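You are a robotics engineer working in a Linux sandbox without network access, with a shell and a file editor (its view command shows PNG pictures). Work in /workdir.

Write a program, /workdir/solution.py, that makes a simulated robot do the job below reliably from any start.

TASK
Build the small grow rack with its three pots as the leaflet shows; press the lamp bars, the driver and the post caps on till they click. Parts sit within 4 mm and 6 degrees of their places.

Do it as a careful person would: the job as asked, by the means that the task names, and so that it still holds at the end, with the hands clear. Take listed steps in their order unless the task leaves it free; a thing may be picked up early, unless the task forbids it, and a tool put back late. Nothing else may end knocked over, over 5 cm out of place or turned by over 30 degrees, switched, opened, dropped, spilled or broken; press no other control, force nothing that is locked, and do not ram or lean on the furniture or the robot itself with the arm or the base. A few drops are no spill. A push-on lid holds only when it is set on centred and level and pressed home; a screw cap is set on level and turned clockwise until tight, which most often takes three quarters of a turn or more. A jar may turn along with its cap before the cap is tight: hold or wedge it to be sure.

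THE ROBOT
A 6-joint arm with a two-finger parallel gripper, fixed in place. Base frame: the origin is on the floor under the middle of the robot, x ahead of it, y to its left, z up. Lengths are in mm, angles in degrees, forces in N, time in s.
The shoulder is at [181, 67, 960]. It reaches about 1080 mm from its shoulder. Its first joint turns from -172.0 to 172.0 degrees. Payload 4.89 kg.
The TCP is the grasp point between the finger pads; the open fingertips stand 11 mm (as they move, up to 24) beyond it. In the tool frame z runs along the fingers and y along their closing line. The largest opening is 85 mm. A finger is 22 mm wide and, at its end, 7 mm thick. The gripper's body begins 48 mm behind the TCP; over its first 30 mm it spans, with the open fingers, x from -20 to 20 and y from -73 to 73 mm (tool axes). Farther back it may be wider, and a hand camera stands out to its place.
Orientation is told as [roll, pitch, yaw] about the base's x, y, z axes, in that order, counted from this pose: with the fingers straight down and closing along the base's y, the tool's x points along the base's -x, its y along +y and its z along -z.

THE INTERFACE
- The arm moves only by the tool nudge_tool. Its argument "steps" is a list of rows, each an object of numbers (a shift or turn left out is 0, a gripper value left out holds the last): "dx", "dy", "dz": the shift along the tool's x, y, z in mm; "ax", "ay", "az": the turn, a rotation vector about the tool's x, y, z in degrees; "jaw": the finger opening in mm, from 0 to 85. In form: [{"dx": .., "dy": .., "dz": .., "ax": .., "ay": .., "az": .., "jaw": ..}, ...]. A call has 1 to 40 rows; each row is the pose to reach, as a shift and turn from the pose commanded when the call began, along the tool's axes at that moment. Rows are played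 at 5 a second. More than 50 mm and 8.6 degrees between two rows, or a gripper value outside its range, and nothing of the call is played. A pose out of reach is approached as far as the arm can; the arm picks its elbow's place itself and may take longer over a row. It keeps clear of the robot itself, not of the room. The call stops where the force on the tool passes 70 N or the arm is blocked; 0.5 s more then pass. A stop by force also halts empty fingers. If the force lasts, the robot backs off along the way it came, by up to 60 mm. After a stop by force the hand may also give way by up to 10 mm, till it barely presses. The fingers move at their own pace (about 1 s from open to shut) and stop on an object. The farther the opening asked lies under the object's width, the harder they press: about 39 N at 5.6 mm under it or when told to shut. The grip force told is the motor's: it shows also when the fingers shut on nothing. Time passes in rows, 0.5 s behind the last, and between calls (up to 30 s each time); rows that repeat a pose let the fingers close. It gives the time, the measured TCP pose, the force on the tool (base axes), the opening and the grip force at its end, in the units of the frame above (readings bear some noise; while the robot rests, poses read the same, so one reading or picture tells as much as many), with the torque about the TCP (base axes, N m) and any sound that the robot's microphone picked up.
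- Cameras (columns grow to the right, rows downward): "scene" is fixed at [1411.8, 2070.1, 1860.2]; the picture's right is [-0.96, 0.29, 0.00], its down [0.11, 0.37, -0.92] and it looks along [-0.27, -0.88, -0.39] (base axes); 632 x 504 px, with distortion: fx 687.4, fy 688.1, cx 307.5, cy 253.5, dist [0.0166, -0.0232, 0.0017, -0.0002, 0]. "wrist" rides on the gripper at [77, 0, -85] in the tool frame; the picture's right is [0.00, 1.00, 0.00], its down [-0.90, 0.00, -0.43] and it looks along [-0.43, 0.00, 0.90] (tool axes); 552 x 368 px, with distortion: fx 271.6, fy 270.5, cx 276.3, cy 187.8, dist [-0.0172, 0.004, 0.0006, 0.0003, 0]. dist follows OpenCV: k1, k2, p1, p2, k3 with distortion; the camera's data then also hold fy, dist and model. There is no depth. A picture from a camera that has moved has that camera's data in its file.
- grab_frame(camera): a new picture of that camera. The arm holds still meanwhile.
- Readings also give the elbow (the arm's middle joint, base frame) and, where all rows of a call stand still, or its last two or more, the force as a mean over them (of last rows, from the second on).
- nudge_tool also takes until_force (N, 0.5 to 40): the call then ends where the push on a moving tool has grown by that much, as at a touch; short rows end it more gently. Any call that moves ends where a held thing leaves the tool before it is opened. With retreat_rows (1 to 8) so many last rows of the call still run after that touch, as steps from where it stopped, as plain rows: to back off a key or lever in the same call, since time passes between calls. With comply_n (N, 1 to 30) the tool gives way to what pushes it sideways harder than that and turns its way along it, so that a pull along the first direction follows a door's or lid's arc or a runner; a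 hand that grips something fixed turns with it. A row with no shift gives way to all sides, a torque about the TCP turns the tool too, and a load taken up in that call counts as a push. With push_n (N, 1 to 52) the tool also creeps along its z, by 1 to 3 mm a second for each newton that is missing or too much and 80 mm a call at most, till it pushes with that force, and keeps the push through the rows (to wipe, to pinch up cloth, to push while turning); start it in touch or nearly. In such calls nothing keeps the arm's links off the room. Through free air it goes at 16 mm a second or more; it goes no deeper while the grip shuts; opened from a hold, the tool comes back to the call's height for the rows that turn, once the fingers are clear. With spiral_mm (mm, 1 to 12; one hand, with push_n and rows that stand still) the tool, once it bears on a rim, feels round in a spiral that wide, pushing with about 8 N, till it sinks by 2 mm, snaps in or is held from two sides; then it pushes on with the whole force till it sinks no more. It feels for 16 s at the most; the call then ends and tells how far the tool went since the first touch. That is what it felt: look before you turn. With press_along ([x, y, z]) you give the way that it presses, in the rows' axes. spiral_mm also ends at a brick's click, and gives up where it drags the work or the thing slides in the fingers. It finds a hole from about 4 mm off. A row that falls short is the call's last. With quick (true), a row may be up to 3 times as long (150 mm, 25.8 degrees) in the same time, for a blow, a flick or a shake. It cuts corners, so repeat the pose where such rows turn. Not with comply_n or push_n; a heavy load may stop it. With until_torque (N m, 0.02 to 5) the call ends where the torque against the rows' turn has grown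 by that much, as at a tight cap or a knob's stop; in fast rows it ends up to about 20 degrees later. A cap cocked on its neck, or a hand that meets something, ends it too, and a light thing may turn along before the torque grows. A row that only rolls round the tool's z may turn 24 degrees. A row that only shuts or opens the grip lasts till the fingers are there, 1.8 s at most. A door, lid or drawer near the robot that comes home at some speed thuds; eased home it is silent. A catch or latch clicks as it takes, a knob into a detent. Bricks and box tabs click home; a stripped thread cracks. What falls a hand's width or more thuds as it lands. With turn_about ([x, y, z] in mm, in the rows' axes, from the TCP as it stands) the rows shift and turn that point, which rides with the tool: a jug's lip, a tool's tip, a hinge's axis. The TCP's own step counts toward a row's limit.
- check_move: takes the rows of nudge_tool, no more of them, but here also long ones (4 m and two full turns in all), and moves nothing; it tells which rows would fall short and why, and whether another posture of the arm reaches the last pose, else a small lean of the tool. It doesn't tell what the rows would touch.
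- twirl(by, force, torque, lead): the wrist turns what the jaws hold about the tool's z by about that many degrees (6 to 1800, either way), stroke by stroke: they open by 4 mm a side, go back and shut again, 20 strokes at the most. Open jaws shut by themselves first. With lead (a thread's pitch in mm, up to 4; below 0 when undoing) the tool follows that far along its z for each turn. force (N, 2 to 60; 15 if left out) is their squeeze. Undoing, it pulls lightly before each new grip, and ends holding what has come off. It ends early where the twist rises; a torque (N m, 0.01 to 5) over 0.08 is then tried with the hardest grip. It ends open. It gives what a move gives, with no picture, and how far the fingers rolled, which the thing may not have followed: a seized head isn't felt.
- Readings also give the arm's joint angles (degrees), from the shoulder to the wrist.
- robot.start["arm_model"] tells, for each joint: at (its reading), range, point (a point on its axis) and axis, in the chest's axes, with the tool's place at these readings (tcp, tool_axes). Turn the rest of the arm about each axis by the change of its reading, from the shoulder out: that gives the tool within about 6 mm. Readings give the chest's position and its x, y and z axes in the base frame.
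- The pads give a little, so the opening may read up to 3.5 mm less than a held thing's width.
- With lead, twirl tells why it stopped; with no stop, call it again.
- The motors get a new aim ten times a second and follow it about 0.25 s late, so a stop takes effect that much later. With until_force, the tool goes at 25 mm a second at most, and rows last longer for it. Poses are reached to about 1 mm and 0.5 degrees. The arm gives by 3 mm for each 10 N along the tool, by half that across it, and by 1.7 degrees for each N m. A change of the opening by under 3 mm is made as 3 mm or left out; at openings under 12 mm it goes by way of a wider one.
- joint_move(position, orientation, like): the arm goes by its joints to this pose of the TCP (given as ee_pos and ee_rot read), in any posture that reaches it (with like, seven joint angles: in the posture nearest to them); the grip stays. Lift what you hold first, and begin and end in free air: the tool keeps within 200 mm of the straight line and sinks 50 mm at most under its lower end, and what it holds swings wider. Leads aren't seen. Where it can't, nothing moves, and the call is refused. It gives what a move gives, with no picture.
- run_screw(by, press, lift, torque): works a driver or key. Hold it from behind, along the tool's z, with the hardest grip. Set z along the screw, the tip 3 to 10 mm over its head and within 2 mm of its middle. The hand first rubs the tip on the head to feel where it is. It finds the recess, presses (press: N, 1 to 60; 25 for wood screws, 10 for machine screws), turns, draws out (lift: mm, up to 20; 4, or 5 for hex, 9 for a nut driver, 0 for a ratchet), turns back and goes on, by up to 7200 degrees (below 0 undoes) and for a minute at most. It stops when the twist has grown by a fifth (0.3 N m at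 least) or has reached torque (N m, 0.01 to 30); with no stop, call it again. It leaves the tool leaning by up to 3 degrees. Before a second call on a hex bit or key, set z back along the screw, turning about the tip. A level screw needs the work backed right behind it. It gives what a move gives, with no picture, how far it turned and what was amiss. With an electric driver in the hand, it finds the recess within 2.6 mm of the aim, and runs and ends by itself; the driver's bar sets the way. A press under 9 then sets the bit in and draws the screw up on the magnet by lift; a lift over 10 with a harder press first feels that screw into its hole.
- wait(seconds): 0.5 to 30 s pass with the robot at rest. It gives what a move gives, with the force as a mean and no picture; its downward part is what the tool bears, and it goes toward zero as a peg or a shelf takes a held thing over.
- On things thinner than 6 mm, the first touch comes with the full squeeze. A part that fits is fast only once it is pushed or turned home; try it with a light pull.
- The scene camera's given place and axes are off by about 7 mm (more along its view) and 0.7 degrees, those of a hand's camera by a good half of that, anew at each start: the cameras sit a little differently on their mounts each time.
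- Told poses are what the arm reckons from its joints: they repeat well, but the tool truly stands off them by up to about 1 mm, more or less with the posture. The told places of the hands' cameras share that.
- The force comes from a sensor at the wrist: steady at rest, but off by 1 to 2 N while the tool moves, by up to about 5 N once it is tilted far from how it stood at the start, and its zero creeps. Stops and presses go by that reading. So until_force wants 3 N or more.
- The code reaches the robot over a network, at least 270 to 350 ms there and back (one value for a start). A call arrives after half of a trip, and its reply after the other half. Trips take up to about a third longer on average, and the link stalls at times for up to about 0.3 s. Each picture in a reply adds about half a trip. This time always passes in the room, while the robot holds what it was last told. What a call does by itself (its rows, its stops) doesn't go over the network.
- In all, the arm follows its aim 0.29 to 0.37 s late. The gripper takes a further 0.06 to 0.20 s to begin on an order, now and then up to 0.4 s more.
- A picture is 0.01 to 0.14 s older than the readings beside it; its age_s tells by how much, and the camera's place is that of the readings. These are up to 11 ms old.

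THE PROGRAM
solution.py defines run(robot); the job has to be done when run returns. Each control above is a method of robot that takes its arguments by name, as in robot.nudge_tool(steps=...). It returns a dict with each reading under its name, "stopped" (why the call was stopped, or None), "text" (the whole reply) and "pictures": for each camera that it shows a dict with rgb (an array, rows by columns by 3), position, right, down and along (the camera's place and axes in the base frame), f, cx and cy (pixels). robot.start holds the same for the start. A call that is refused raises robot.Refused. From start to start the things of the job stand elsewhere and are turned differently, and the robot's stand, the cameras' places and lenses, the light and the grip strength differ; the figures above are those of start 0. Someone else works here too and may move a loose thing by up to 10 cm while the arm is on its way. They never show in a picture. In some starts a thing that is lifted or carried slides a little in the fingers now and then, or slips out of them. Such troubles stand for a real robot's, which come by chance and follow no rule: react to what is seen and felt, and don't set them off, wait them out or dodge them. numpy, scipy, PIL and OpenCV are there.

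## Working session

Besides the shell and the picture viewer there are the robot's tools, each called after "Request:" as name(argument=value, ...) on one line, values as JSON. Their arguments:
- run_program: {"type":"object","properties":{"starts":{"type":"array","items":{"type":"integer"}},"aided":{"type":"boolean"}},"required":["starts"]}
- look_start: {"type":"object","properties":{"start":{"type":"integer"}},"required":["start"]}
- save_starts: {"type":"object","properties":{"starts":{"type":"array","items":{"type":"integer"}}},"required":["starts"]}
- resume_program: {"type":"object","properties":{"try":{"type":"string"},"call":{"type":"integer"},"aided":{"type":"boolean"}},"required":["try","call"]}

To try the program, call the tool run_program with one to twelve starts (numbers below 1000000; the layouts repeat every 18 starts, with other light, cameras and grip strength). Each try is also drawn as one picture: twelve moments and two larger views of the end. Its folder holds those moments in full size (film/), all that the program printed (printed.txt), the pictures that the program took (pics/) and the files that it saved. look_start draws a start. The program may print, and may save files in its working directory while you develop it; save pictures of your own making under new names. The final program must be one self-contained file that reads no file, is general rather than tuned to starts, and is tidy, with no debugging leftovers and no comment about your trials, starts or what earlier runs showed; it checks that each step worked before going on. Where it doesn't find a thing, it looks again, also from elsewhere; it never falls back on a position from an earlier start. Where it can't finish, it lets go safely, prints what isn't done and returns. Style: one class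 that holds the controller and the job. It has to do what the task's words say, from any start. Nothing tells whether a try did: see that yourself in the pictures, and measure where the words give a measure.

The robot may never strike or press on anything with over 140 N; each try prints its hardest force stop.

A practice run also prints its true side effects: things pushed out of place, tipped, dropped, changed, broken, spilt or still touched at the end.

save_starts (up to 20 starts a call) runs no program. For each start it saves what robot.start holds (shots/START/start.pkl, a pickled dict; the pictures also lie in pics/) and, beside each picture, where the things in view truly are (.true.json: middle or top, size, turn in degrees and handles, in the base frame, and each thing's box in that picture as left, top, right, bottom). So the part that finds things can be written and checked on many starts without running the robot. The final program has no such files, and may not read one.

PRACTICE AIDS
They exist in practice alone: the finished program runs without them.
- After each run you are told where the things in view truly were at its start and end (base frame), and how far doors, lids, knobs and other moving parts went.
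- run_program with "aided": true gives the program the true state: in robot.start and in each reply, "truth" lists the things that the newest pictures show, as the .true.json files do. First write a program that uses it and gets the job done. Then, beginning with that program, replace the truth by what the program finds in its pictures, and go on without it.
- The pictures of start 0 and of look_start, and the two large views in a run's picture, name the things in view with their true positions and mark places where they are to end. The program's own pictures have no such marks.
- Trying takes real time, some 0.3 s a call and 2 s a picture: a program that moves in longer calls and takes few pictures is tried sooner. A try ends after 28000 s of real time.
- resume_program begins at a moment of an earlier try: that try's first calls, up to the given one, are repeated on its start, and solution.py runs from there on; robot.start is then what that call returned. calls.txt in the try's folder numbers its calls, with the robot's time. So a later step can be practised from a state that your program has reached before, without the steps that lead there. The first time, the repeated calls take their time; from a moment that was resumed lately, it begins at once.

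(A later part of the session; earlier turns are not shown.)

```bash
cd /workdir; cat src/c_vision.py src/e_find.py
```

```text
    # ---------------------------------------------------------------- pictures

    @staticmethod
    def camera_pose(picture):
        pose = shift(*picture["position"])
        pose[:3, :3] = Rotation.from_matrix(np.c_[picture["right"], picture["down"], picture["along"]]).as_matrix()
        return pose

    def snap(self):
        reply = self.call(self.robot.grab_frame, camera="wrist")
        return self.make_view(reply["pictures"]["wrist"], self.reading["width"])

    def make_view(self, picture, opening):
        """An undistorted wrist picture with its camera and a mask of what the fingers leave free."""
        lens = np.array([[picture["f"], 0, picture["cx"]], [0, picture.get("fy", picture["f"]), picture["cy"]],
                         [0, 0, 1]])
        size = picture["rgb"].shape[1::-1]
        maps = cv2.initUndistortRectifyMap(lens, np.array(picture.get("dist", [0] * 5), float), None, lens, size,
                                           cv2.CV_32FC1)
        rgb = cv2.remap(picture["rgb"].astype(np.float32), *maps, cv2.INTER_CUBIC, borderMode=cv2.BORDER_REPLICATE)
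        view = SimpleNamespace(raw=cv2.GaussianBlur(rgb, (0, 0), 0.6), lens=lens, size=size,
                               told=self.camera_pose(picture), opening=opening)
        self.develop(view)
        return view

    def develop(self, view):
        """Applies the present white balance and camera calibration to a view."""
        view.pose = self.world @ view.told @ self.mount_error
        view.tool = self.world @ view.told @ inverse(self.mount)
        view.rgb = np.clip(view.raw * self.gain, 0, 255 * self.gain.min()).astype(np.float32)
        view.hsv = cv2.cvtColor(view.rgb, cv2.COLOR_RGB2HSV)
        view.hsv[..., 0] = (view.hsv[..., 0] + 20) % 360 - 20
        view.colours = {}
        fingers = self.paint(view, view.tool, finger_solids(view.opening))
        view.free = 1 - cv2.dilate(fingers, np.ones((self.finger_margin,) * 2, np.uint8)).astype(np.float32)

    @staticmethod
    def project(view, points, camera=None):
        local = apply(inverse(view.pose if camera is None else camera), points)
        return (local[..., :2] / np.maximum(local[..., 2:], 5.0)) * view.lens[[0, 1], [0, 1]] + view.lens[:2, 2]

    @staticmethod
    def drop(view, pixels, z):
        """Where the rays of these pixels meet the level plane at height z."""
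        flat = (np.asarray(pixels, float) - view.lens[:2, 2]) / view.lens[[0, 1], [0, 1]]
        rays = np.concatenate([flat, np.ones_like(flat[..., :1])], -1) @ view.pose[:3, :3].T
        return view.pose[:3, 3] + rays * (z - view.pose[2, 3]) / np.minimum(rays[..., 2:], -1e-3)

    @staticmethod
    def sample(image, pixels):
        pixels = np.asarray(pixels, np.float32)
        return cv2.remap(image, pixels[..., 0], pixels[..., 1], cv2.INTER_LINEAR)

    def paint(self, view, pose, solids):
        """The silhouette of convex solids."""
        mask = np.zeros(view.size[::-1], np.uint8)
        for solid in solids:
            pixels = np.clip(self.project(view, apply(pose, solid)), -4000, 4000)
            cv2.fillConvexPoly(mask, cv2.convexHull(np.round(pixels * 8).astype(np.int32)), 1, shift=3)
        return mask

    def colour(self, view, name):
        """How well each pixel fits a colour, from 0 to 1. Chrome is whatever stands out from the ground round it."""
        if name in view.colours:
            return view.colours[name]
        fit = np.ones(view.size[::-1], np.float32)
        if name == "chrome":
            mat, value = self.colour(view, "mat"), view.hsv[..., 2].clip(0, 255)
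            mat_round, value_round = (cv2.medianBlur(image.astype(np.uint8), 45) for image in (255 * mat, value))
            contrast = ramp(abs(np.log((value + 12) / (value_round + 12.0))), 0.2, 0.4)
            contrast = cv2.morphologyEx(contrast.astype(np.float32), cv2.MORPH_CLOSE, np.ones((5, 5), np.uint8))
            fit *= (1 - mat) * np.maximum(mat_round / 255, contrast)
        for channel, limits in zip(cv2.split(view.hsv), COLOURS.get(name, ())):
            if limits:
                fit *= ramp(channel, *limits[:2]) * ramp(channel, *limits[:1:-1])
        return view.colours.setdefault(name, fit)

    # ---------------------------------------------------------------- fitting shapes to pictures

    @staticmethod
    def stands(shape, pose):
        """Whether this is an upright post, which mirrors its surroundings and so has no colour of its own."""
        return shape is SHAPES["post"] and pose[2, 2] > 0.9

    def outline(self, view, pose, shape):
        """Points on a shape's edges in its own frame, their normals in the picture, and their signs.

        The sign 2 marks the silhouette of the shape's colour; its normals point outwards. Of a lying post only a
        band along its top is seen, as its flanks mirror the ground.
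        """
        solids = shape.solids
        if shape.colour == "chrome" and not self.stands(shape, pose):
            solids = [solids[0] * [0.72, 0.72, 1] + 2.2 * pose[2, :3], *solids[1:]]
        pixels = [self.project(view, apply(pose, solid)).astype(np.float32) for solid in solids]
        hulls = [cv2.convexHull(p, returnPoints=False)[:, 0] for p in pixels]
        rows = []
        for i, (solid, p, a) in enumerate(zip(solids, pixels, hulls)):
            b = np.roll(a, -1)
            sides = p[b] - p[a]
            lengths = np.linalg.norm(sides, axis=1) + 1e-6
            ends = np.cumsum(lengths)
            count = int(np.clip(ends[-1] / 4, 6, 120))
            along = (np.arange(count) + 0.5) * ends[-1] / count
            k = np.searchsorted(ends, along)
            rest = ((ends[k] - along) / lengths[k])[:, None]
            points = solid[a[k]] * rest + solid[b[k]] * (1 - rest)
            normals = sides[k, ::-1] * [1, -1] / lengths[k, None]
            outside = self.project(view, apply(pose, points)) + normals
            keep = np.ones(count, bool)
            for j, other in enumerate(pixels):
                if j != i and (other.min(0) < p.max(0) + 2).all() and (other.max(0) > p.min(0) - 2).all():
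                    keep &= [cv2.pointPolygonTest(other[hulls[j]], tuple(q), False) < 0 for q in outside]
            rows.append(np.c_[points, normals, np.full(count, 0 if self.stands(shape, pose) else 2)][keep])
        edges = shape.edges + [rim for normal, rim in shape.lids if pose[2, :3] @ normal > 0.6]
        if edges:
            edges = np.vstack(edges)
            points = edges[:, :3]
            step = self.project(view, apply(pose, points + edges[:, 3:6])) - self.project(view, apply(pose, points))
            normals = step[:, ::-1] * [-1, 1] / (np.linalg.norm(step, axis=1, keepdims=True) + 1e-6)
            rows.append(np.c_[points, normals, edges[:, 6]])
        rows = np.vstack(rows)
        return rows[:, :3], rows[:, 3:5], rows[:, 5]

    def match_edges(self, view, pose, shape, reach, screens, lenient):
        """Seeks each visible edge point along its normal: points, normals, pixels found and weights."""
        points, normals, signs = self.outline(view, pose, shape)
        pixels = self.project(view, apply(pose, points))
        seen = self.sample(view.free, pixels[:, None] + normals[:, None] * [[-2], [2]]).min(1) > 0.9
        if shape.veil:
            seen &= ~self.hidden(points, apply(inverse(pose), view.pose[:3, 3]), shape.veil)
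        if screens:
            seen &= ~self.hidden(apply(pose, points), view.pose[:3, 3], screens)
        points, normals, signs, pixels = points[seen], normals[seen], signs[seen, None], pixels[seen]
        if not seen.any():
            return points, normals, pixels, np.zeros(0)
        steps = np.arange(-reach - 2, reach + 2.1, 0.5)
        lines = pixels[:, None] + normals[:, None] * steps[:, None]
        rgb = self.sample(view.rgb, lines)
        change = rgb[:, 3:-5] - rgb[:, 5:-3]
        slope = np.linalg.norm(change, axis=2)
        fit = self.sample(self.colour(view, shape.colour), lines)
        kind = np.where(signs == 2, np.clip(fit[:, :-8] - fit[:, 8:], 0.45 * lenient, 1), signs * change.sum(2) >= 0)
        peak = np.pad((slope[:, 1:-1] >= slope[:, :-2]) & (slope[:, 1:-1] >= slope[:, 2:]), ((0, 0), (1, 1)))
        strength = kind * peak * ramp(slope, 3, 30) ** 0.5 * (self.sample(view.free, lines)[:, 4:-4] > 0.9)
        best = np.argmax(strength * slope ** 0.3 / (1 + (steps[4:-4] / reach) ** 2), 1).clip(1, slope.shape[1] - 2)
        rows = np.arange(len(best))
        before, at, after = (slope[rows, best + k] for k in (-1, 0, 1))
        offset = steps[4 + best] + np.clip(0.25 * (after - before) / (2 * at - before - after + 1e-6), -0.5, 0.5)
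        return points, normals, pixels + normals * offset[:, None], strength[rows, best]

    def adjust(self, views, shape, model, spread, reaches, screens=None, lenient=False):
        """Fits the numbers of a model to the edges in the views; gives them and the share of edges met.

        model(numbers, view) gives the shape's pose and the camera's; spread is each number's prior deviation.
        screens are obstacles that may hide edges. If lenient, edges of the wrong colour count too.
        """
        spread = np.array(spread, float)
        numbers = np.zeros(len(spread))

        def misses(values, found):
            out = []
            for view, (points, normals, pixels, _) in zip(views, found):
                pose, camera = model(values * spread, view)
                points = apply(pose, points)
                closeness = np.minimum(1.0, np.linalg.norm(points - camera[:3, 3], axis=1) / 180)
                out.append(closeness * np.sum((self.project(view, points, camera) - pixels) * normals, 1))
            return np.concatenate(out)

        for reach in reaches:
            found = []
            for view in views:
                pose, camera = model(numbers * spread, view)
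                found.append(self.match_edges(view, view.pose @ inverse(camera) @ pose, shape, reach, screens, lenient))
            strength = np.concatenate([[]] + [f[3] for f in found])
            if strength.sum() < 3:
                return numbers * spread, 0.0
            miss = misses(numbers, found)
            slopes = np.array([misses(numbers + step, found) - miss for step in np.eye(len(spread)) * 0.01]).T * 100
            change = np.zeros(len(spread))
            for scale in np.geomspace(reach, max(0.5, reach / 5), 6):
                weight = strength / (1 + ((miss + slopes @ change) / scale) ** 2) / max(1.0, scale)
                change = -np.linalg.solve(slopes.T @ (slopes * weight[:, None]) + np.eye(len(spread)),
                                          slopes.T @ (weight * miss) + numbers)
            numbers += change
        met = ramp(strength, 0.1, 0.5) * ramp(abs(miss + slopes @ change), 2.0, 0.7)
        return numbers * spread, met.mean()

    def fit(self, views, shape, pose, spread, reaches=(6, 4, 3, 3), axes=None, lenient=False):
        """Refines a pose; spread is for the shifts along and the turns about the axes (the world's by default)."""
        pivot = np.eye(4) if axes is None else axes.copy()
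        pivot[:3, 3] = apply(pose, shape.middle)
        rest = inverse(pivot) @ pose

        def moved(numbers):
            return pivot @ shift(*numbers[:3]) @ turn(numbers[3:]) @ rest

        itself = [part for part in self.parts if part.shape is shape
                  and np.linalg.norm(apply(part.pose, shape.middle) - pivot[:3, 3]) < 15]
        screens = None if axes is not None or shape is SHAPES["base"] and len(self.parts) == 1 else self.obstacles(itself, [])
        numbers, met = self.adjust(views, shape, lambda n, view: (moved(n), view.pose), spread, reaches, screens,
                                   lenient)
        return moved(numbers), met

    # ---------------------------------------------------------------- finding the parts

    def mosaic(self, views, images, z, cell):
        """Images laid onto the bench's plan at height z, each spot taken from the cameras most nearly over it."""
        x, y = np.meshgrid(np.arange(*PLAN[:2], cell), np.arange(*PLAN[2:], cell))
        total, weights = 0.0, 1e-12
        for view, image in zip(views, images):
            laid, valid = self.from_above(view, image, PLAN, z, cell)
            weight = valid / (1 + ((x - view.pose[0, 3]) ** 2 + (y - view.pose[1, 3]) ** 2) / 100 ** 2) ** 4
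            total, weights = total + np.atleast_3d(laid) * weight[..., None], weights + weight[..., None]
        return (total / weights).astype(np.float32)

    def spot_long(self, views, shape, cell=2.0):
        """Rough poses of a long part, from how its plan matches the edges that are seen from above."""
        z, by_colour = shape.plan[0, 2], shape.plan_colour
        plan = self.mosaic(views, [self.colour(v, by_colour) if by_colour else v.rgb for v in views], z - 2, cell)
        slopes = np.atleast_3d(cv2.Sobel(plan, -1, 1, 0) + 1j * cv2.Sobel(plan, -1, 0, 1)) / 8
        field = slopes[..., 0] if by_colour else (slopes ** 2).sum(2)
        field = gaussian_filter(field / (abs(field) + (0.15 if by_colour else 60)), 1.0)
        spectrum = fft2(field.astype(np.complex64), (384, 768))
        best, yaws = np.zeros(field.shape), np.zeros(field.shape)
        for yaw in np.arange(0, 180, 1.5):
            points, along = apply(turn(Z, yaw), shape.plan[:, :3]), apply(turn(Z, yaw), shape.plan[:, 3:6])
            template = np.zeros(spectrum.shape, np.complex64)
            columns, rows = np.round(points[:, :2] / cell).astype(int).T
            np.add.at(template, (rows, columns), (1j * along[:, 0] - along[:, 1]) ** (1 if by_colour else 2))
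            score = ifft2(spectrum * fft2(template).conj()).real[:len(field), :field.shape[1]] / len(points)
            best, yaws = np.maximum(best, score), np.where(score > best, yaw, yaws)
        rows, columns = np.nonzero((best == maximum_filter(best, 7)) & (best > 0.12))
        poses = []
        for k in np.argsort(-best[rows, columns])[:40]:
            place = shift(PLAN[0] + cell * columns[k], PLAN[2] + cell * rows[k]) @ turn(Z, yaws[rows[k], columns[k]])
            poses += [self.set_down(shape, place @ attitude @ shift(*-shape.middle)) for attitude in shape.attitudes]
        return poses

    def spot_small(self, views, shape):
        """Rough poses of a small part, from the patches of its colour."""
        found = []
        for view in views:
            fit = self.colour(view, shape.colour) * view.free
            mask = cv2.morphologyEx((fit > 0.5).astype(np.uint8), cv2.MORPH_CLOSE, np.ones((5, 5), np.uint8))
            _, _, stats, middles = cv2.connectedComponentsWithStats(mask)
            for pixels, middle in zip(stats[1:, cv2.CC_STAT_AREA], middles[1:]):
                place = self.drop(view, middle, shape.height / 2)
                area = pixels * (np.linalg.norm(place - view.pose[:3, 3]) / view.lens[0, 0]) ** 2
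                if shape.area[0] < area < shape.area[1] and self.on_bench(place):
                    found += [max((self.slide(view, shape, self.set_down(shape, shift(*place) @ attitude @ shift(*-shape.middle)))
                                   for attitude in group), key=lambda item: item[0]) for group in shape.attitudes]
        return [pose for score, pose in sorted(found, key=lambda item: -item[0]) if score > 0.15]

    def slide(self, view, shape, pose):
        """Shifts a pose level to where its silhouette matches the shape's colour best. Gives the match too."""
        middle = apply(pose, shape.middle)
        mask = self.paint(view, pose, shape.solids).astype(np.float32)
        left, top, width, height = cv2.boundingRect(mask.astype(np.uint8))
        if width == 0:
            return 0.0, pose
        pad, reach = 8, max(width, height) // 2
        mask = np.pad(mask[top:top + height, left:left + width], pad)
        kernel = mask - cv2.GaussianBlur(mask, (0, 0), 2.5)
        image = np.pad(self.colour(view, shape.colour), pad + reach)
        scores = cv2.matchTemplate(image[top:top + len(mask) + 2 * reach, left:left + mask.shape[1] + 2 * reach],
                                   kernel, cv2.TM_CCORR) / np.sum(kernel * mask)
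        _, score, _, at = cv2.minMaxLoc(scores)
        return score, shift(*(self.drop(view, self.project(view, middle) + at - reach, middle[2]) - middle)) @ pose

    @staticmethod
    def on_bench(place):
        return BENCH[0] < place[0] < BENCH[1] and BENCH[2] - 5 < place[1] < BENCH[3]

    @staticmethod
    def ground(points):
        """The height of the bench, the mat or the bars' rests under some points."""
        x, y = points[..., 0], points[..., 1]
        on_mat = (MAT[0] < x) & (x < MAT[1]) & (MAT[2] < y) & (y < MAT[3])
        return np.where(on_mat, np.where((abs(abs(x) - 70) < 6) & (abs(y + 157) < 42), 7.0, 0.0), BENCH_LEVEL)

    def set_down(self, shape, pose):
        """A pose moved up or down until the part just bears on what is under it."""
        points = apply(pose, shape.hull)
        return shift(z=np.max(self.ground(points) - points[:, 2])) @ pose

    def seeing(self, views, points, most=3):
        """The views that show most of some points, the nearest first."""
        views = [view for view in views if self.sample(view.free, self.project(view, [points])).mean() > 0.5]
        return sorted(views, key=lambda view: np.linalg.norm(view.pose[:3, 3] - points.mean(0)))[:most]

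    def vacant(self, shape, pose, without=()):
        """Whether a part could lie there: on the bench, and not inside anything else."""
        core = np.pad(apply(pose, shape.core), ((0, 0), (0, 1)))
        return self.on_bench(apply(pose, shape.middle)) and self.clearance(core, self.obstacles(without, [])) > 2

    def candidates(self, views, shape, most, hints, near=None):
        """Poses in which the views show a kind of part and how well they fit, the best first.

        hints are poses in which such a part has been before. If near is given, only poses near that point count.
        """
        rough = (self.spot_small if shape.area else self.spot_long)(views, shape)
        fits = []
        for k, pose in enumerate(hints + [pose for pose in rough if self.vacant(shape, pose)]):
            middle = apply(pose, shape.middle)
            known = any(np.linalg.norm(apply(other, shape.hull) - apply(pose, shape.hull), axis=1).max() < 2
                        for other, _ in fits)
            if len(fits) < most + len(hints) and not known and (near is None or np.linalg.norm(middle - near) < 25):
                tilt = 2 if shape.size > 40 else 8
                freedom = ((0.01,) * 6, (3,)) if self.stands(shape, pose) else ((6, 6, 3, tilt, tilt, 6), (7, 4, 3, 3))
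                fitted, met = self.fit(self.seeing(views, apply(pose, shape.core)), shape, pose, *freedom)
                met -= self.afloat(shape, fitted) * (pose[2, 3] < 15 or k >= len(hints))
                fits.append((fitted, met + 0.15 * self.stands(shape, pose)))
        dbg('candidates', *[x for f in sorted(fits, key=lambda item: -item[1])[:most // 6 + 2] for x in f])
        return sorted(fits, key=lambda item: -item[1])

    @staticmethod
    def rolled(shape, pose, degrees):
        return pose @ shift(*shape.middle) @ turn(X, degrees) @ shift(*-shape.middle)

    def afloat(self, shape, pose):
        """How much it speaks against a pose that the part wouldn't bear on the ground in it."""
        return 0.2 * ramp(abs(self.set_down(shape, pose)[2, 3] - pose[2, 3]), 1, 4.5)

    def detect(self, views, name, hints, strictness=1.0):
        """Adds the parts of a kind that the views show and that aren't known yet."""
        shape, built = SHAPES[name], [part for part in self.parts if part.built_in and part.name != name]
        for pose, met in self.candidates(views, shape, 12 * self.lacking(name), hints) if self.lacking(name) else ():
            letdowns = sum(other is shape and np.linalg.norm(apply(pose, shape.middle) - place) < 20
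                           for other, place in self.phantoms)
            if (self.lacking(name) and met > shape.sure * (strictness + 0.25 * letdowns)
                    and self.vacant(shape, pose, built if pose[2, 3] > 15 else ())):
                self.add_part(name, pose)

    def add_part(self, name, pose, built_in=False):
        self.parts.append(SimpleNamespace(name=name, shape=SHAPES[name], pose=pose, grip=None, built_in=built_in))
        return self.parts[-1]

    def loose(self, name=None):
        return [part for part in self.parts if not part.built_in and name in (None, part.name)]

    def lacking(self, name):
        return PARTS[name] - sum(part.name == name for part in self.parts)

    def forget(self, *parts):
        self.parts = [part for part in self.parts if not any(part is other for other in parts)]

    def survey(self):
        """Looks over the bench unless it is charted, and again from other sides while a part is missing."""
        if not self.uncharted:
            return
        views = self.look([((x, -90, 0), 360, 90, 18) for x in (420, 210, 0, -210, -420)] + [HOLDER_LOOK])
        self.background = self.map_background(views)
        before = self.loose()
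        self.forget(*before)
        for looks, strictness in zip(((), *FURTHER_LOOKS), (1.2, 1.1, 1.0)):
            if any(self.lacking(name) for name in PARTS):
                views += [view for x, y, azimuth in looks for view in self.look_at((x, y, 0), 320, azimuth, 25)]
                for name in PARTS:
                    hints = [shift(x, y) for x, y in HOLDER] * (name == "post")
                    self.detect(views, name, hints + [part.pose for part in before if part.name == name], strictness)
        self.uncharted = []
        dbg('parts', *[x for part in self.parts for x in (part.name, part.pose)])

    def map_background(self, views):
        """Blocks for the leaflet and the cloth, from where broad white begins behind the mat."""
        cell = 4
        white = self.mosaic(views, [self.colour(view, "white") for view in views], BENCH_LEVEL, cell)[..., 0] > 0.6
        white[:(MAT[3] + 8 - PLAN[2]) // cell] = False
        white = cv2.morphologyEx(white.astype(np.uint8), cv2.MORPH_CLOSE, np.ones((3, 3), np.uint8))
        white = cv2.morphologyEx(white, cv2.MORPH_OPEN, np.ones((5, 9), np.uint8))
        blocks = [block(*BENCH[:2], 250, 440, 0, 330)]
        for column in range(0, white.shape[1], 10):
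            rows = np.nonzero(white[:, column:column + 10].any(1))[0]
            if len(rows):
                x, y = PLAN[0] + column * cell, PLAN[2] + rows[0] * cell
                blocks += [block(x, x + 10 * cell, y + back, 440, BENCH_LEVEL, top)
                           for back, top in ((0, 35), (18, 110), (58, 330))]
        return blocks
```

```bash
cd /workdir; cat src/f_handle.py src/g_job.py src/z_run.py; cat dev/tail.py dev/job.py
```

```text
    # ---------------------------------------------------------------- measuring a part

    def look_round(self, shape, pose, azimuths=(35, 145), slant=30):
        point = apply(pose, shape.middle + 50 * Z * self.stands(shape, pose))
        return self.look((point, 140 + 0.45 * shape.size, azimuth, slant) for azimuth in azimuths)

    def inspect(self, part):
        """Finds a loose part anew in close pictures."""
        shape, middle = part.shape, apply(part.pose, part.shape.middle)
        views = self.look_round(shape, part.pose)
        if not self.stands(shape, part.pose):
            views += self.look_at(middle, 140 + 0.3 * shape.size, 110, 0)
        self.forget(part)
        (pose, met), *_ = self.candidates(views, shape, 8, [part.pose], middle)
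        if met < shape.sure:
            self.phantoms.append((shape, middle))
            raise self.Failed(f"the {part.name} isn't where it was seen")
        self.parts.append(part)
        part.pose = pose if self.stands(shape, pose) else self.orient(views, shape, pose)
        if angle(part.pose[:3, 2], Z) > 60:
            side = heading(part.pose[:3, 1] if abs(part.pose[2, 1]) < 0.5 else part.pose[:3, 2])
            views += self.look_round(shape, part.pose, side + np.arange(0, 360, 90 if shape.area else 180), 45)
            part.pose = self.orient(views, shape, part.pose)
        dbg('INSPECT', part.name, part.pose)

    def refine(self, views, shape, pose):
        """Fits a loose part's pose closely; one that stands on level ground is taken to stand level."""
        pose, met = self.fit(views, shape, pose, (3, 3, 3, 5, 5, 4), (6, 4, 3, 3))
        level = self.set_down(shape, shift(*pose[:3, 3]) @ turn(Z, heading(pose[:3, 0])))
        if angle(pose[:3, 2], Z) < 8 and abs(level[2, 3] - pose[2, 3]) < 5:
            level, level_met = self.fit(views, shape, level, (2, 2, 0.3, 0.05, 0.05, 2), (4, 3, 3))
            if level_met > met - 0.06:
                return level, level_met
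        return pose, met

    def orient(self, views, shape, pose):
        """Of the like-looking ways that a part may lie, the one that its outline, height and patterns agree with."""
        def likelihood(option):
            return option[1] - self.afloat(shape, option[0]) + 0.15 * self.pattern_match(views, shape, option[0])

        options = [self.refine(views, shape, pose)]
        options += [self.refine(views, shape, self.rolled(shape, options[0][0], roll)) for roll in shape.rolls]
        dbg('ORIENT', *[x for pose, met in options for x in (pose, met, self.pattern_match(views, shape, pose), likelihood((pose, met)))])
        return max((option for option in options if option[0][2, 2] > -0.7 or shape.area), key=likelihood)[0]

    def pattern_match(self, views, shape, pose):
        """How well the faces that should be plain or patterned are so, from -1 to 1."""
        total, weights = 0.0, 0.5
        for view in views:
            for side in shape.faces:
                points = apply(pose, side.points)
                facing = np.cos(np.radians(angle(pose[:3, :3] @ side.normal, view.pose[:3, 3] - points.mean((0, 1)))))
                pixels = self.project(view, points)
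                seen = (self.sample(view.free, pixels).min(0) > 0.9) & (self.sample(view.raw.min(2), pixels).mean(0) < 240)
                if facing > 0.35 and seen.mean() > 0.4:
                    values = self.sample(view.hsv[..., 2], pixels)[:, seen]
                    contrast = np.percentile(np.ptp(values, axis=0) / (values.max(0) + 1), 65)
                    total += facing * side.sign * np.clip(1.5 * (contrast / side.contrast - 1), -1, 1)
                    weights += facing
        return total / weights

    def review_grip(self, bumped=False):
        """Measures how the held part sits in the fingers, where it may have slid, or swung if it was bumped."""
        part, shape = self.held, self.held.shape
        self.check_hold()
        view = self.snap()
        down, pads = -view.tool[2, :3] * [1, 0, 1], shift(z=tip_length(part.width) - 6)
        slips = [shift(*down * slide) for slide in shape.slides]
        slips += [pads @ turn(Y, swing) @ inverse(pads) for swing in shape.swings if bumped]
        axes, options = view.tool @ turn(Y, heading(part.taken[[2, 0], 2] + (1e-3, 0))), []
        for slip in [np.eye(4), *slips]:
            spread = np.array(part.plan.grip.play or shape.play) * (2 if options else 1)
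            pose, met = self.fit([view], shape, view.tool @ slip @ part.taken, spread, (5, 3, 3), axes, True)
            options.append((met - (0.12 if options else 0), inverse(view.tool) @ pose))
        part.grip = max(options, key=lambda option: option[0])[1]
        dbg('GRIP', part.name, part.grip[:3, 3] - part.taken[:3, 3], rotation_vector(part.grip @ inverse(part.taken)), np.array([o[0] for o in options]))

    def check_hold(self):
        if self.reading["width"] < self.held.width - max(1.5, 0.2 * self.held.width):
            raise self.Failed(f"the {self.held.name} has slipped out")

    # ---------------------------------------------------------------- choosing a grip

    def strain(self, pose, grip, obstacles, lift, bearable=np.inf):
        """The cost of taking or leaving something with the tool at a pose, and the opening to do it with."""
        best = np.inf, None
        awkward = angle(pose[:3, 2], -Z) / 15 + abs(heading(pose[:3, 0]) % 360 - 270) / 200
        awkward += 4 * sum(np.linalg.norm((pose - snag)[:3] * [20, 20, 20, 1]) < 4 for snag in self.snags)
        if pose[2, 2] > -0.5 or awkward > bearable or any(
                self.posture(end) is None for end in (pose, pose @ shift(z=-grip.hover), shift(z=lift) @ pose)):
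            return best
        shut = np.vstack([carry(pose, hand_balls(grip.width)), self.posture(pose)])
        if any(self.clearance(shut + [0, 0, z, 0], obstacles) < 0.5 for z in np.linspace(0, lift, 4)):
            return best
        for gap in (8, 5, 3):
            opening = min(grip.width + 2 * gap, 85)
            way_in = [carry(pose @ shift(z=-back), hand_balls(opening)) for back in np.linspace(0, grip.hover, 3)]
            if awkward + (8 - gap) / 4 < min(best[0], bearable):
                gaps = np.r_[self.gaps(shut, obstacles), self.gaps(np.vstack(way_in), obstacles)]
                if gaps.min() > 0.5:
                    tightness = (8 - gap) / 4 + 2 * ramp(gaps.min(), 3, 0) + np.sum(ramp(gaps, 8, 0) ** 2) / 10
                    best = min(best, (awkward + tightness, opening))
        return best

    def best_turn(self, shape, poses, grip, obstacles, lift):
        """Of some poses of a part and their like-looking turns, the best for a grip: cost, opening and pose."""
        best = np.inf, None, None
        options = [pose @ like for pose in poses for like in shape.turns if abs((pose @ like @ grip.pose)[2, 1]) < 0.8]
        for pose in sorted(options, key=lambda pose: (pose @ grip.pose)[1, 0]):
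            cost, opening = self.strain(pose @ grip.pose, grip, obstacles, lift, best[0])
            if cost < best[0]:
                best = cost, opening, pose
        return best

    @staticmethod
    def lift(shape):
        """How far a part goes straight up before it is carried off."""
        return 20 if shape.height < 100 else 40

    def takes(self, shape, pose, grips, obstacles):
        """The ways to take a part at a pose, the best first."""
        ways = []
        for grip in grips:
            cost, opening, start = self.best_turn(shape, [pose], grip, obstacles, self.lift(shape))
            if cost < np.inf:
                ways.append(SimpleNamespace(cost=cost + grip.cost, grip=grip, start=start, opening=opening))
        return sorted(ways, key=lambda way: way.cost)

    def plan(self, part, takes, goals, lift):
        """The best of some ways to take a part that also brings it to one of some goals, or None."""
        obstacles, best = self.obstacles([part]), None
        for take in takes:
            if best is None or take.cost < best.total:
                cost, release, end = self.best_turn(part.shape, goals, take.grip, obstacles, lift)
                if take.cost + cost < (best.total if best else np.inf):
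                    best = SimpleNamespace(**vars(take), total=take.cost + cost, end=end, release=release)
        return best

    def handy(self, part, pose):
        """Whether a part at a pose will be easy to take or to right, even beside the finished rack."""
        shape, tilt = part.shape, angle(pose[:3, 2], Z)
        grips = shape.grips + [grip for grip in shape.spare_grips if grip.slant < tilt - 20 or part.name == "bar"]
        takes = self.takes(shape, pose, grips, self.obstacles([part, *self.loose("post")], FINISHED_RACK))
        return bool(takes) and takes[0].cost < (4 if tilt < 45 else 10)

    def plan_relay(self, part):
        """The best way to bring a part to a free spot on the mat, as nearly upright as can be, or None."""
        shape, tilt = part.shape, angle(part.pose[:3, 2], Z)
        takes = self.takes(shape, part.pose, shape.grips + shape.spare_grips, self.obstacles([part]))
        obstacles = self.obstacles([part], FINISHED_RACK)
        spots = [np.array([x, y, 0.0]) for x in range(MAT[0] + 37, MAT[1], 30) for y in range(MAT[2] + 33, 60, 30)]
        spots.sort(key=lambda spot: np.linalg.norm(spot - part.pose[:3, 3]))
        rests = [turn(X, rest) for rest in shape.rests if rest == 0 or abs(rest) < tilt - 30]
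        if tilt > 45:
            rests.append(shift(*-part.pose[:3, 3]) @ part.pose)
        for rest in rests if takes else ():
            lean = angle(rest[:3, 2], Z)
            falls = 10 < lean < 60
            plans, tried = [], 0
            for spot in spots:
                goals = (self.set_down(shape, shift(*spot) @ turn(Z, yaw) @ rest @ shift(*-shape.middle))
                         for yaw in range(0, 360 if lean else 360 // len(shape.turns), 30))
                goals = [shift(z=3 * falls) @ goal for goal in goals if self.has_room(shape, goal, obstacles)]
                if goals and lean > 60:
                    goals = [goal for goal in goals if self.handy(part, goal)]
                if goals:
                    tried += 1
                    plan = self.plan(part, takes, goals, 30)
                    if plan and (lean or self.handy(part, plan.end)):
                        plans.append(plan)
                if tried > 30 or len(plans) > 3:
                    break
            if plans:
                return min(plans, key=lambda plan: plan.total)
        return None

    def has_room(self, shape, pose, obstacles):
        """Whether a part would lie wholly on the mat at a pose, with free space all round it."""
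        points = apply(pose, shape.hull[::3])
        if (self.ground(points + [[[-8, -8, 0]], [[8, 8, 0]]]) != 0).any():
            return False
        points[:, 2] = 22
        return self.clearance(np.c_[points, np.full(len(points), 20)], obstacles) > 0

    # ---------------------------------------------------------------- taking and leaving

    def pick(self, part, plan):
        """Takes a part and lifts it."""
        dbg('PLAN', plan.total, plan.grip.pose, plan.start, plan.end, plan.opening, plan.release)
        target = plan.start @ plan.grip.pose
        self.set_jaw(plan.opening)
        self.travel(target @ shift(z=-plan.grip.hover))
        if not self.stands(part.shape, part.pose):
            pose, met = self.fit([self.snap()], part.shape, plan.start, (2, 2, 0.3, 0.1, 0.1, 1), (8, 4, 3))
            dbg('HOVER', part.name, plan.start, pose, met)
            if met < 0.4 * part.shape.sure:
                raise self.Failed(f"the {part.name} has been moved")
        if all(self.feel(target[:3, 3] - self.aim[:3, 3], 6, step) for step in (4, 2)):
            self.snags.append(target)
            raise self.Failed(f"the fingers met something on their way to the {part.name}")
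        self.set_jaw(0)
        if abs(self.reading["width"] - plan.grip.width) > min(4, 0.6 * plan.grip.width):
            self.snags.append(target)
            raise self.Failed(f"the fingers missed the {part.name}")
        nominal = inverse(plan.grip.pose)
        offset = apply(inverse(self.tool), target[:3, 3]) * [1, 0, 1]
        part.grip = part.taken = shift(*offset) @ nominal
        self.held, part.width, part.plan = part, self.reading["width"], plan
        self.move(shift(z=self.lift(part.shape)) @ self.aim, step=8)
        self.review_grip()

    def height_over(self, goal):
        return apply(self.tool @ self.held.grip, self.held.shape.middle)[2] - apply(goal, self.held.shape.middle)[2]

    def insert(self, goal, entry, clicks=False):
        """Lowers the held part into its place; entry is the height over it at which it may meet a rim."""
        part = self.held
        self.travel(shift(z=entry + 25) @ goal @ inverse(part.grip))
        self.clicked = False
        for k, (x, y) in enumerate(PROBES):
            self.review_grip(bumped=k > 0)
            self.move(shift(x, y, entry + 6) @ goal @ inverse(part.grip), step=10)
            self.feel(-(entry + 12) * Z, 6, 1.5)
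            dbg('DOWN', part.name, inverse(goal) @ self.tool @ part.grip)
            if clicks and self.height_over(goal) < entry - 1.5:
                self.press(self.height_over(goal) + 2)
                dbg('PRESS', part.name, inverse(goal) @ self.tool @ part.grip, self.clicked)
            elif 3 < self.height_over(goal) < entry - 4:
                self.feel(-(self.height_over(goal) + 6) * Z, 14, 1.5)
                dbg('DOWN2', part.name, inverse(goal) @ self.tool @ part.grip)
            self.check_hold()
            if self.height_over(goal) < 3 or clicks and self.clicked:
                return
            self.move(shift(z=entry + 8 - self.height_over(goal)) @ self.aim, step=8)
        raise self.Failed(f"the {part.name} won't go into its place")

    def press(self, way):
        """Presses down over a way, harder and harder, until a click is heard."""
        bottom = self.tool[2, 3] - way
        for force in (14, 24, 38):
            if not self.clicked:
                self.feel((bottom - 0.35 * force - self.aim[2, 3]) * Z, force, 1)
                dbg('STAGE', force, self.tool[2, 3] - bottom, self.clicked)

    def press_home(self, part):
        """Presses a part that lies in its place with the shut fingers until it clicks."""
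        reach = part.shape.core[-1, 0]
        tips = grips(0, part.shape.height + 2)
        for x in (0, reach * 0.8, -reach * 0.8) if reach > 30 else (0, 0):
            takes = self.takes(part.shape, part.pose @ shift(x), tips, self.obstacles([part]))
            if takes and not self.clicked:
                above = shift(z=10) @ takes[0].start @ takes[0].grip.pose
                self.set_jaw(0)
                self.travel(above)
                self.press(18)
                dbg('FINGER', part.name, self.tool, self.clicked)
                self.move(shift(z=30) @ above, step=15)
        if not self.clicked:
            raise self.Failed(f"the {part.name} hasn't clicked")

    def put_down(self, goal):
        """Lowers the held part onto the mat, or to just over it where it is to fall over by itself."""
        part = self.held
        self.travel(shift(z=30) @ goal @ inverse(part.grip))
        self.review_grip()
        self.move(shift(z=12) @ goal @ inverse(part.grip), step=10)
        self.feel(-(12 if 2 < goal[2, 3] - self.set_down(part.shape, goal)[2, 3] < 4 else 18) * Z, 4, 1.5)
        dbg('PUT', part.name, goal, self.tool @ part.grip)

    def let_go(self, opening):
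        part, self.held = self.held, None
        part.pose = self.tool @ part.grip
        self.set_jaw(opening)
        self.move(self.aim @ shift(z=-part.plan.grip.hover), step=8)

    # ---------------------------------------------------------------- the job

    def relay(self, part):
        """Moves a part to where it is better to take, righting it as far as one grip can. Tells whether it could."""
        plan = self.plan_relay(part)
        if plan:
            self.pick(part, plan)
            self.put_down(plan.end)
            self.let_go(plan.release)
        return bool(plan)

    def tidy(self):
        """Moves the small parts that the growing rack would shut in."""
        self.survey()
        for part in self.loose("cap") + self.loose("driver") + self.loose("collar"):
            if part.pose[1, 3] > -110 and abs(part.pose[0, 3]) < 220 and not self.handy(part, part.pose):
                self.inspect(part)
                if not self.handy(part, part.pose):
                    self.relay(part)

    def free_hand(self):
        """Puts back what the hand still holds, or else sets it down where it is, and draws the fingers away."""
        part = self.held
        if part:
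            try:
                self.check_hold()
                if part.name == "post" and part.plan.start[2, 2] > 0.9:
                    self.insert(part.plan.start, 25)
                else:
                    self.put_down(part.plan.start)
            except self.Failed:
                if self.reading["width"] > part.width / 2:
                    self.feel(-max(self.aim[2, 3], 1) * Z, 4, 3)
        self.held = None
        self.set_jaw(part.plan.opening if part else max(self.jaw, self.reading["width"] + 6))
        balls, obstacles = hand_balls(self.reading["width"]), self.obstacles(extra=[])
        away = self.aim @ shift(z=-25)
        if self.room(away, balls, obstacles) > min(self.room(self.aim, balls, obstacles), 10) - 1:
            self.move(away, step=10)
        self.move(*self.corners([pose for k, pose in enumerate(self.rise(self.aim, balls, obstacles))
                                 if k < 3 or pose[2, 3] < 170]), step=25)

    def fetch(self, step, goal):
        """Takes a part for a step, after righting it or bringing it within reach if need be. Gives the plan."""
        if not self.loose(step.name):
            raise self.Failed(f"no {step.name} is to be seen")
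        part = min(self.loose(step.name), key=lambda part: np.linalg.norm(part.pose[:2, 3] - goal[:2, 3]))
        for _ in range(5):
            self.inspect(part)
            takes = self.takes(part.shape, part.pose, part.shape.grips, self.obstacles([part]))
            plan = self.plan(part, takes, [goal], step.entry + 25)
            if plan:
                self.pick(part, plan)
                return plan
            if not self.relay(part):
                break
        raise self.Failed(f"the {step.name} can't be taken")

    def confirm(self, part, goal):
        """Checks in new pictures that a part sits in its place, and follows the base shelf if it has been nudged."""
        shape = part.shape
        views = self.look_round(shape, goal)
        base, met = self.fit(views, self.base.shape, self.base.pose, (1, 1, 0.01, 0.01, 0.01, 0.5))
        dbg('BASE', base, met)
        if met > 0.6:
            self.base.pose = base
        spread = (0.6, 0.6, 1, 0.4, 0.4, 0.01) if part.name == "post" else (1.5, 1.5, 0.7, 0.1, 0.1, 2)
        seated, met = self.fit(views, shape, goal, spread)
        other, other_met = self.fit(views, shape, part.pose, (4, 4, 4, 6, 6, 4), (10, 6, 4, 3, 3))
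        dbg('CHECK', part.name, goal, seated, met, other, other_met)
        part.pose = other if other_met > met + 0.2 else seated
        if (max(met, other_met) < 0.6 * shape.sure or angle(part.pose[:3, 2], Z) > 5
                or np.linalg.norm(apply(part.pose, shape.middle) - apply(goal, shape.middle)) > 3.5):
            raise self.Failed(f"the {part.name} doesn't sit in its place")

    def build_in(self, step):
        """Does a step of the leaflet and gives the part that it took."""
        self.survey()
        carrier = self.done[step.carrier].pose
        goal = (carrier if carrier[0, 0] > 0 else carrier @ turn(Z, 180)) @ step.place
        dbg('=====', step.name, goal)
        plan = self.fetch(step, goal)
        part = self.held
        self.insert(plan.end, step.entry, step.clicks)
        self.let_go(plan.release)
        if step.clicks and self.clicked:
            part.pose = plan.end
        else:
            self.confirm(part, plan.end)
            if step.clicks:
                self.press_home(part)
        part.built_in = True
        return part

    def persist(self, action, *arguments):
        """Does something; after a mishap it frees the hand and tries again, with everything to be found anew."""
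        for attempt in range(1, ATTEMPTS + 1):
            try:
                return action(*arguments)
            except self.Failed as trouble:
                dbg('TROUBLE', trouble)
                with suppress(self.Failed):
                    self.free_hand()
                self.uncharted = UNCHARTED
                if attempt == ATTEMPTS:
                    raise
                print(f"Trying again: {trouble}.")
        return None

    def build(self):
        try:
            self.persist(self.calibrate)
            for label, step in LEAFLET.items():
                if label in ("tray", "post 1", "frame"):
                    with suppress(self.Failed):
                        self.persist(self.tidy)
                self.done[label] = self.persist(self.build_in, step)
            print("The rack is built.")
        except self.Failed as trouble:
            print(f"Stopped: {trouble}. Not done: {', '.join(label for label in LEAFLET if label not in self.done)}.")
        with suppress(self.Failed):
            self.look_at(100 * Z, 330, 90, 40)

def run(robot):
    RackBuilder(robot).build()


# ================= development only
import warnings; warnings.simplefilter("ignore", UserWarning)
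import pickle as _pk, traceback as _tb, time as _time
_LOG = []; _FITS = []
def _f(T): return f"[{T[0,3]:.1f} {T[1,3]:.1f} {T[2,3]:.1f}|{' '.join('%.1f' % a for a in Rotation.from_matrix(T[:3,:3]).as_euler('xyz', degrees=True))}]"
def dbg(*a): _LOG.append(' '.join(_f(x) if isinstance(x, np.ndarray) and x.shape == (4, 4) else str(np.round(x, 2)) if isinstance(x, (np.ndarray, float, np.floating)) else str(x) for x in a))
class _Rec:
    def __init__(s, robot): s.r = robot; s.start = robot.start; s.Refused = robot.Refused; s.n = 0; s.b = None; s.views = {}
    def __getattr__(s, name):
        def call(**k):
            r = getattr(s.r, name)(**k); s.n += 1
            if name == 'grab_frame': dbg(f'  #{s.n} pic')
            elif 'ee_pos' in r:
                s.b.reading = r
                extra = [l.replace("the commanded pose now lies on the row's line, as far along as the tool got", '').replace('the force on the tool changed by as much as was asked', 'FORCE') for l in r['text'].splitlines() if not l.startswith(('t:', 'ee_', 'wrist_f', 'torque', 'width', 'gripper_f', 'joint', 'elbow', 'chest', 'mean', 'joints allow'))]
                dbg(f'  #{s.n} t{r["t"]} n{len(k.get("steps", ()))}', {a: b for a, b in k.items() if a not in ('steps', 'press_along')} or '', s.b.tool @ DOWN, 'w', r['width'], 'g', r['gripper_force'], 'F', s.b.force.round(1), *extra)
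            return r
        return call
def run(robot):
    rec = _Rec(robot); b = rec.b = RackBuilder(rec); t0 = _time.process_time()
    snap, fit = b.snap, b.fit
    def snap2():
        v = snap(); v.n = rec.n; rec.views[v.n] = (v.opening, b.world.copy(), b.mount_error.copy(), b.gain.copy(), [(p.name, p.pose.copy(), p.built_in) for p in b.parts], b.held and (b.held.name, b.held.grip.copy())); return v
    def fit2(views, shape, pose, *a, **k):
        r = fit(views, shape, pose, *a, **k)
        _FITS.append((rec.n, [v.n for v in views], [n for n in SHAPES if SHAPES[n] is shape][0], pose.copy(), r[0].copy(), r[1], a, k)); return r
    b.snap, b.fit = snap2, fit2
    try:
        job(b, rec)
    except Exception:
        dbg(_tb.format_exc()); print(_tb.format_exc()[-300:])
    finally:
        dbg('cpu', _time.process_time() - t0); dbg('WORLD', repr(b.world.tolist()))
        open('log.txt', 'w').write('\n'.join(_LOG))
        _pk.dump(dict(views=rec.views, fits=_FITS, mount=b.mount, links=b.links, world=b.world, background=b.background), open('rec.pkl', 'wb'))
def job(b, rec):
    b.build()
```

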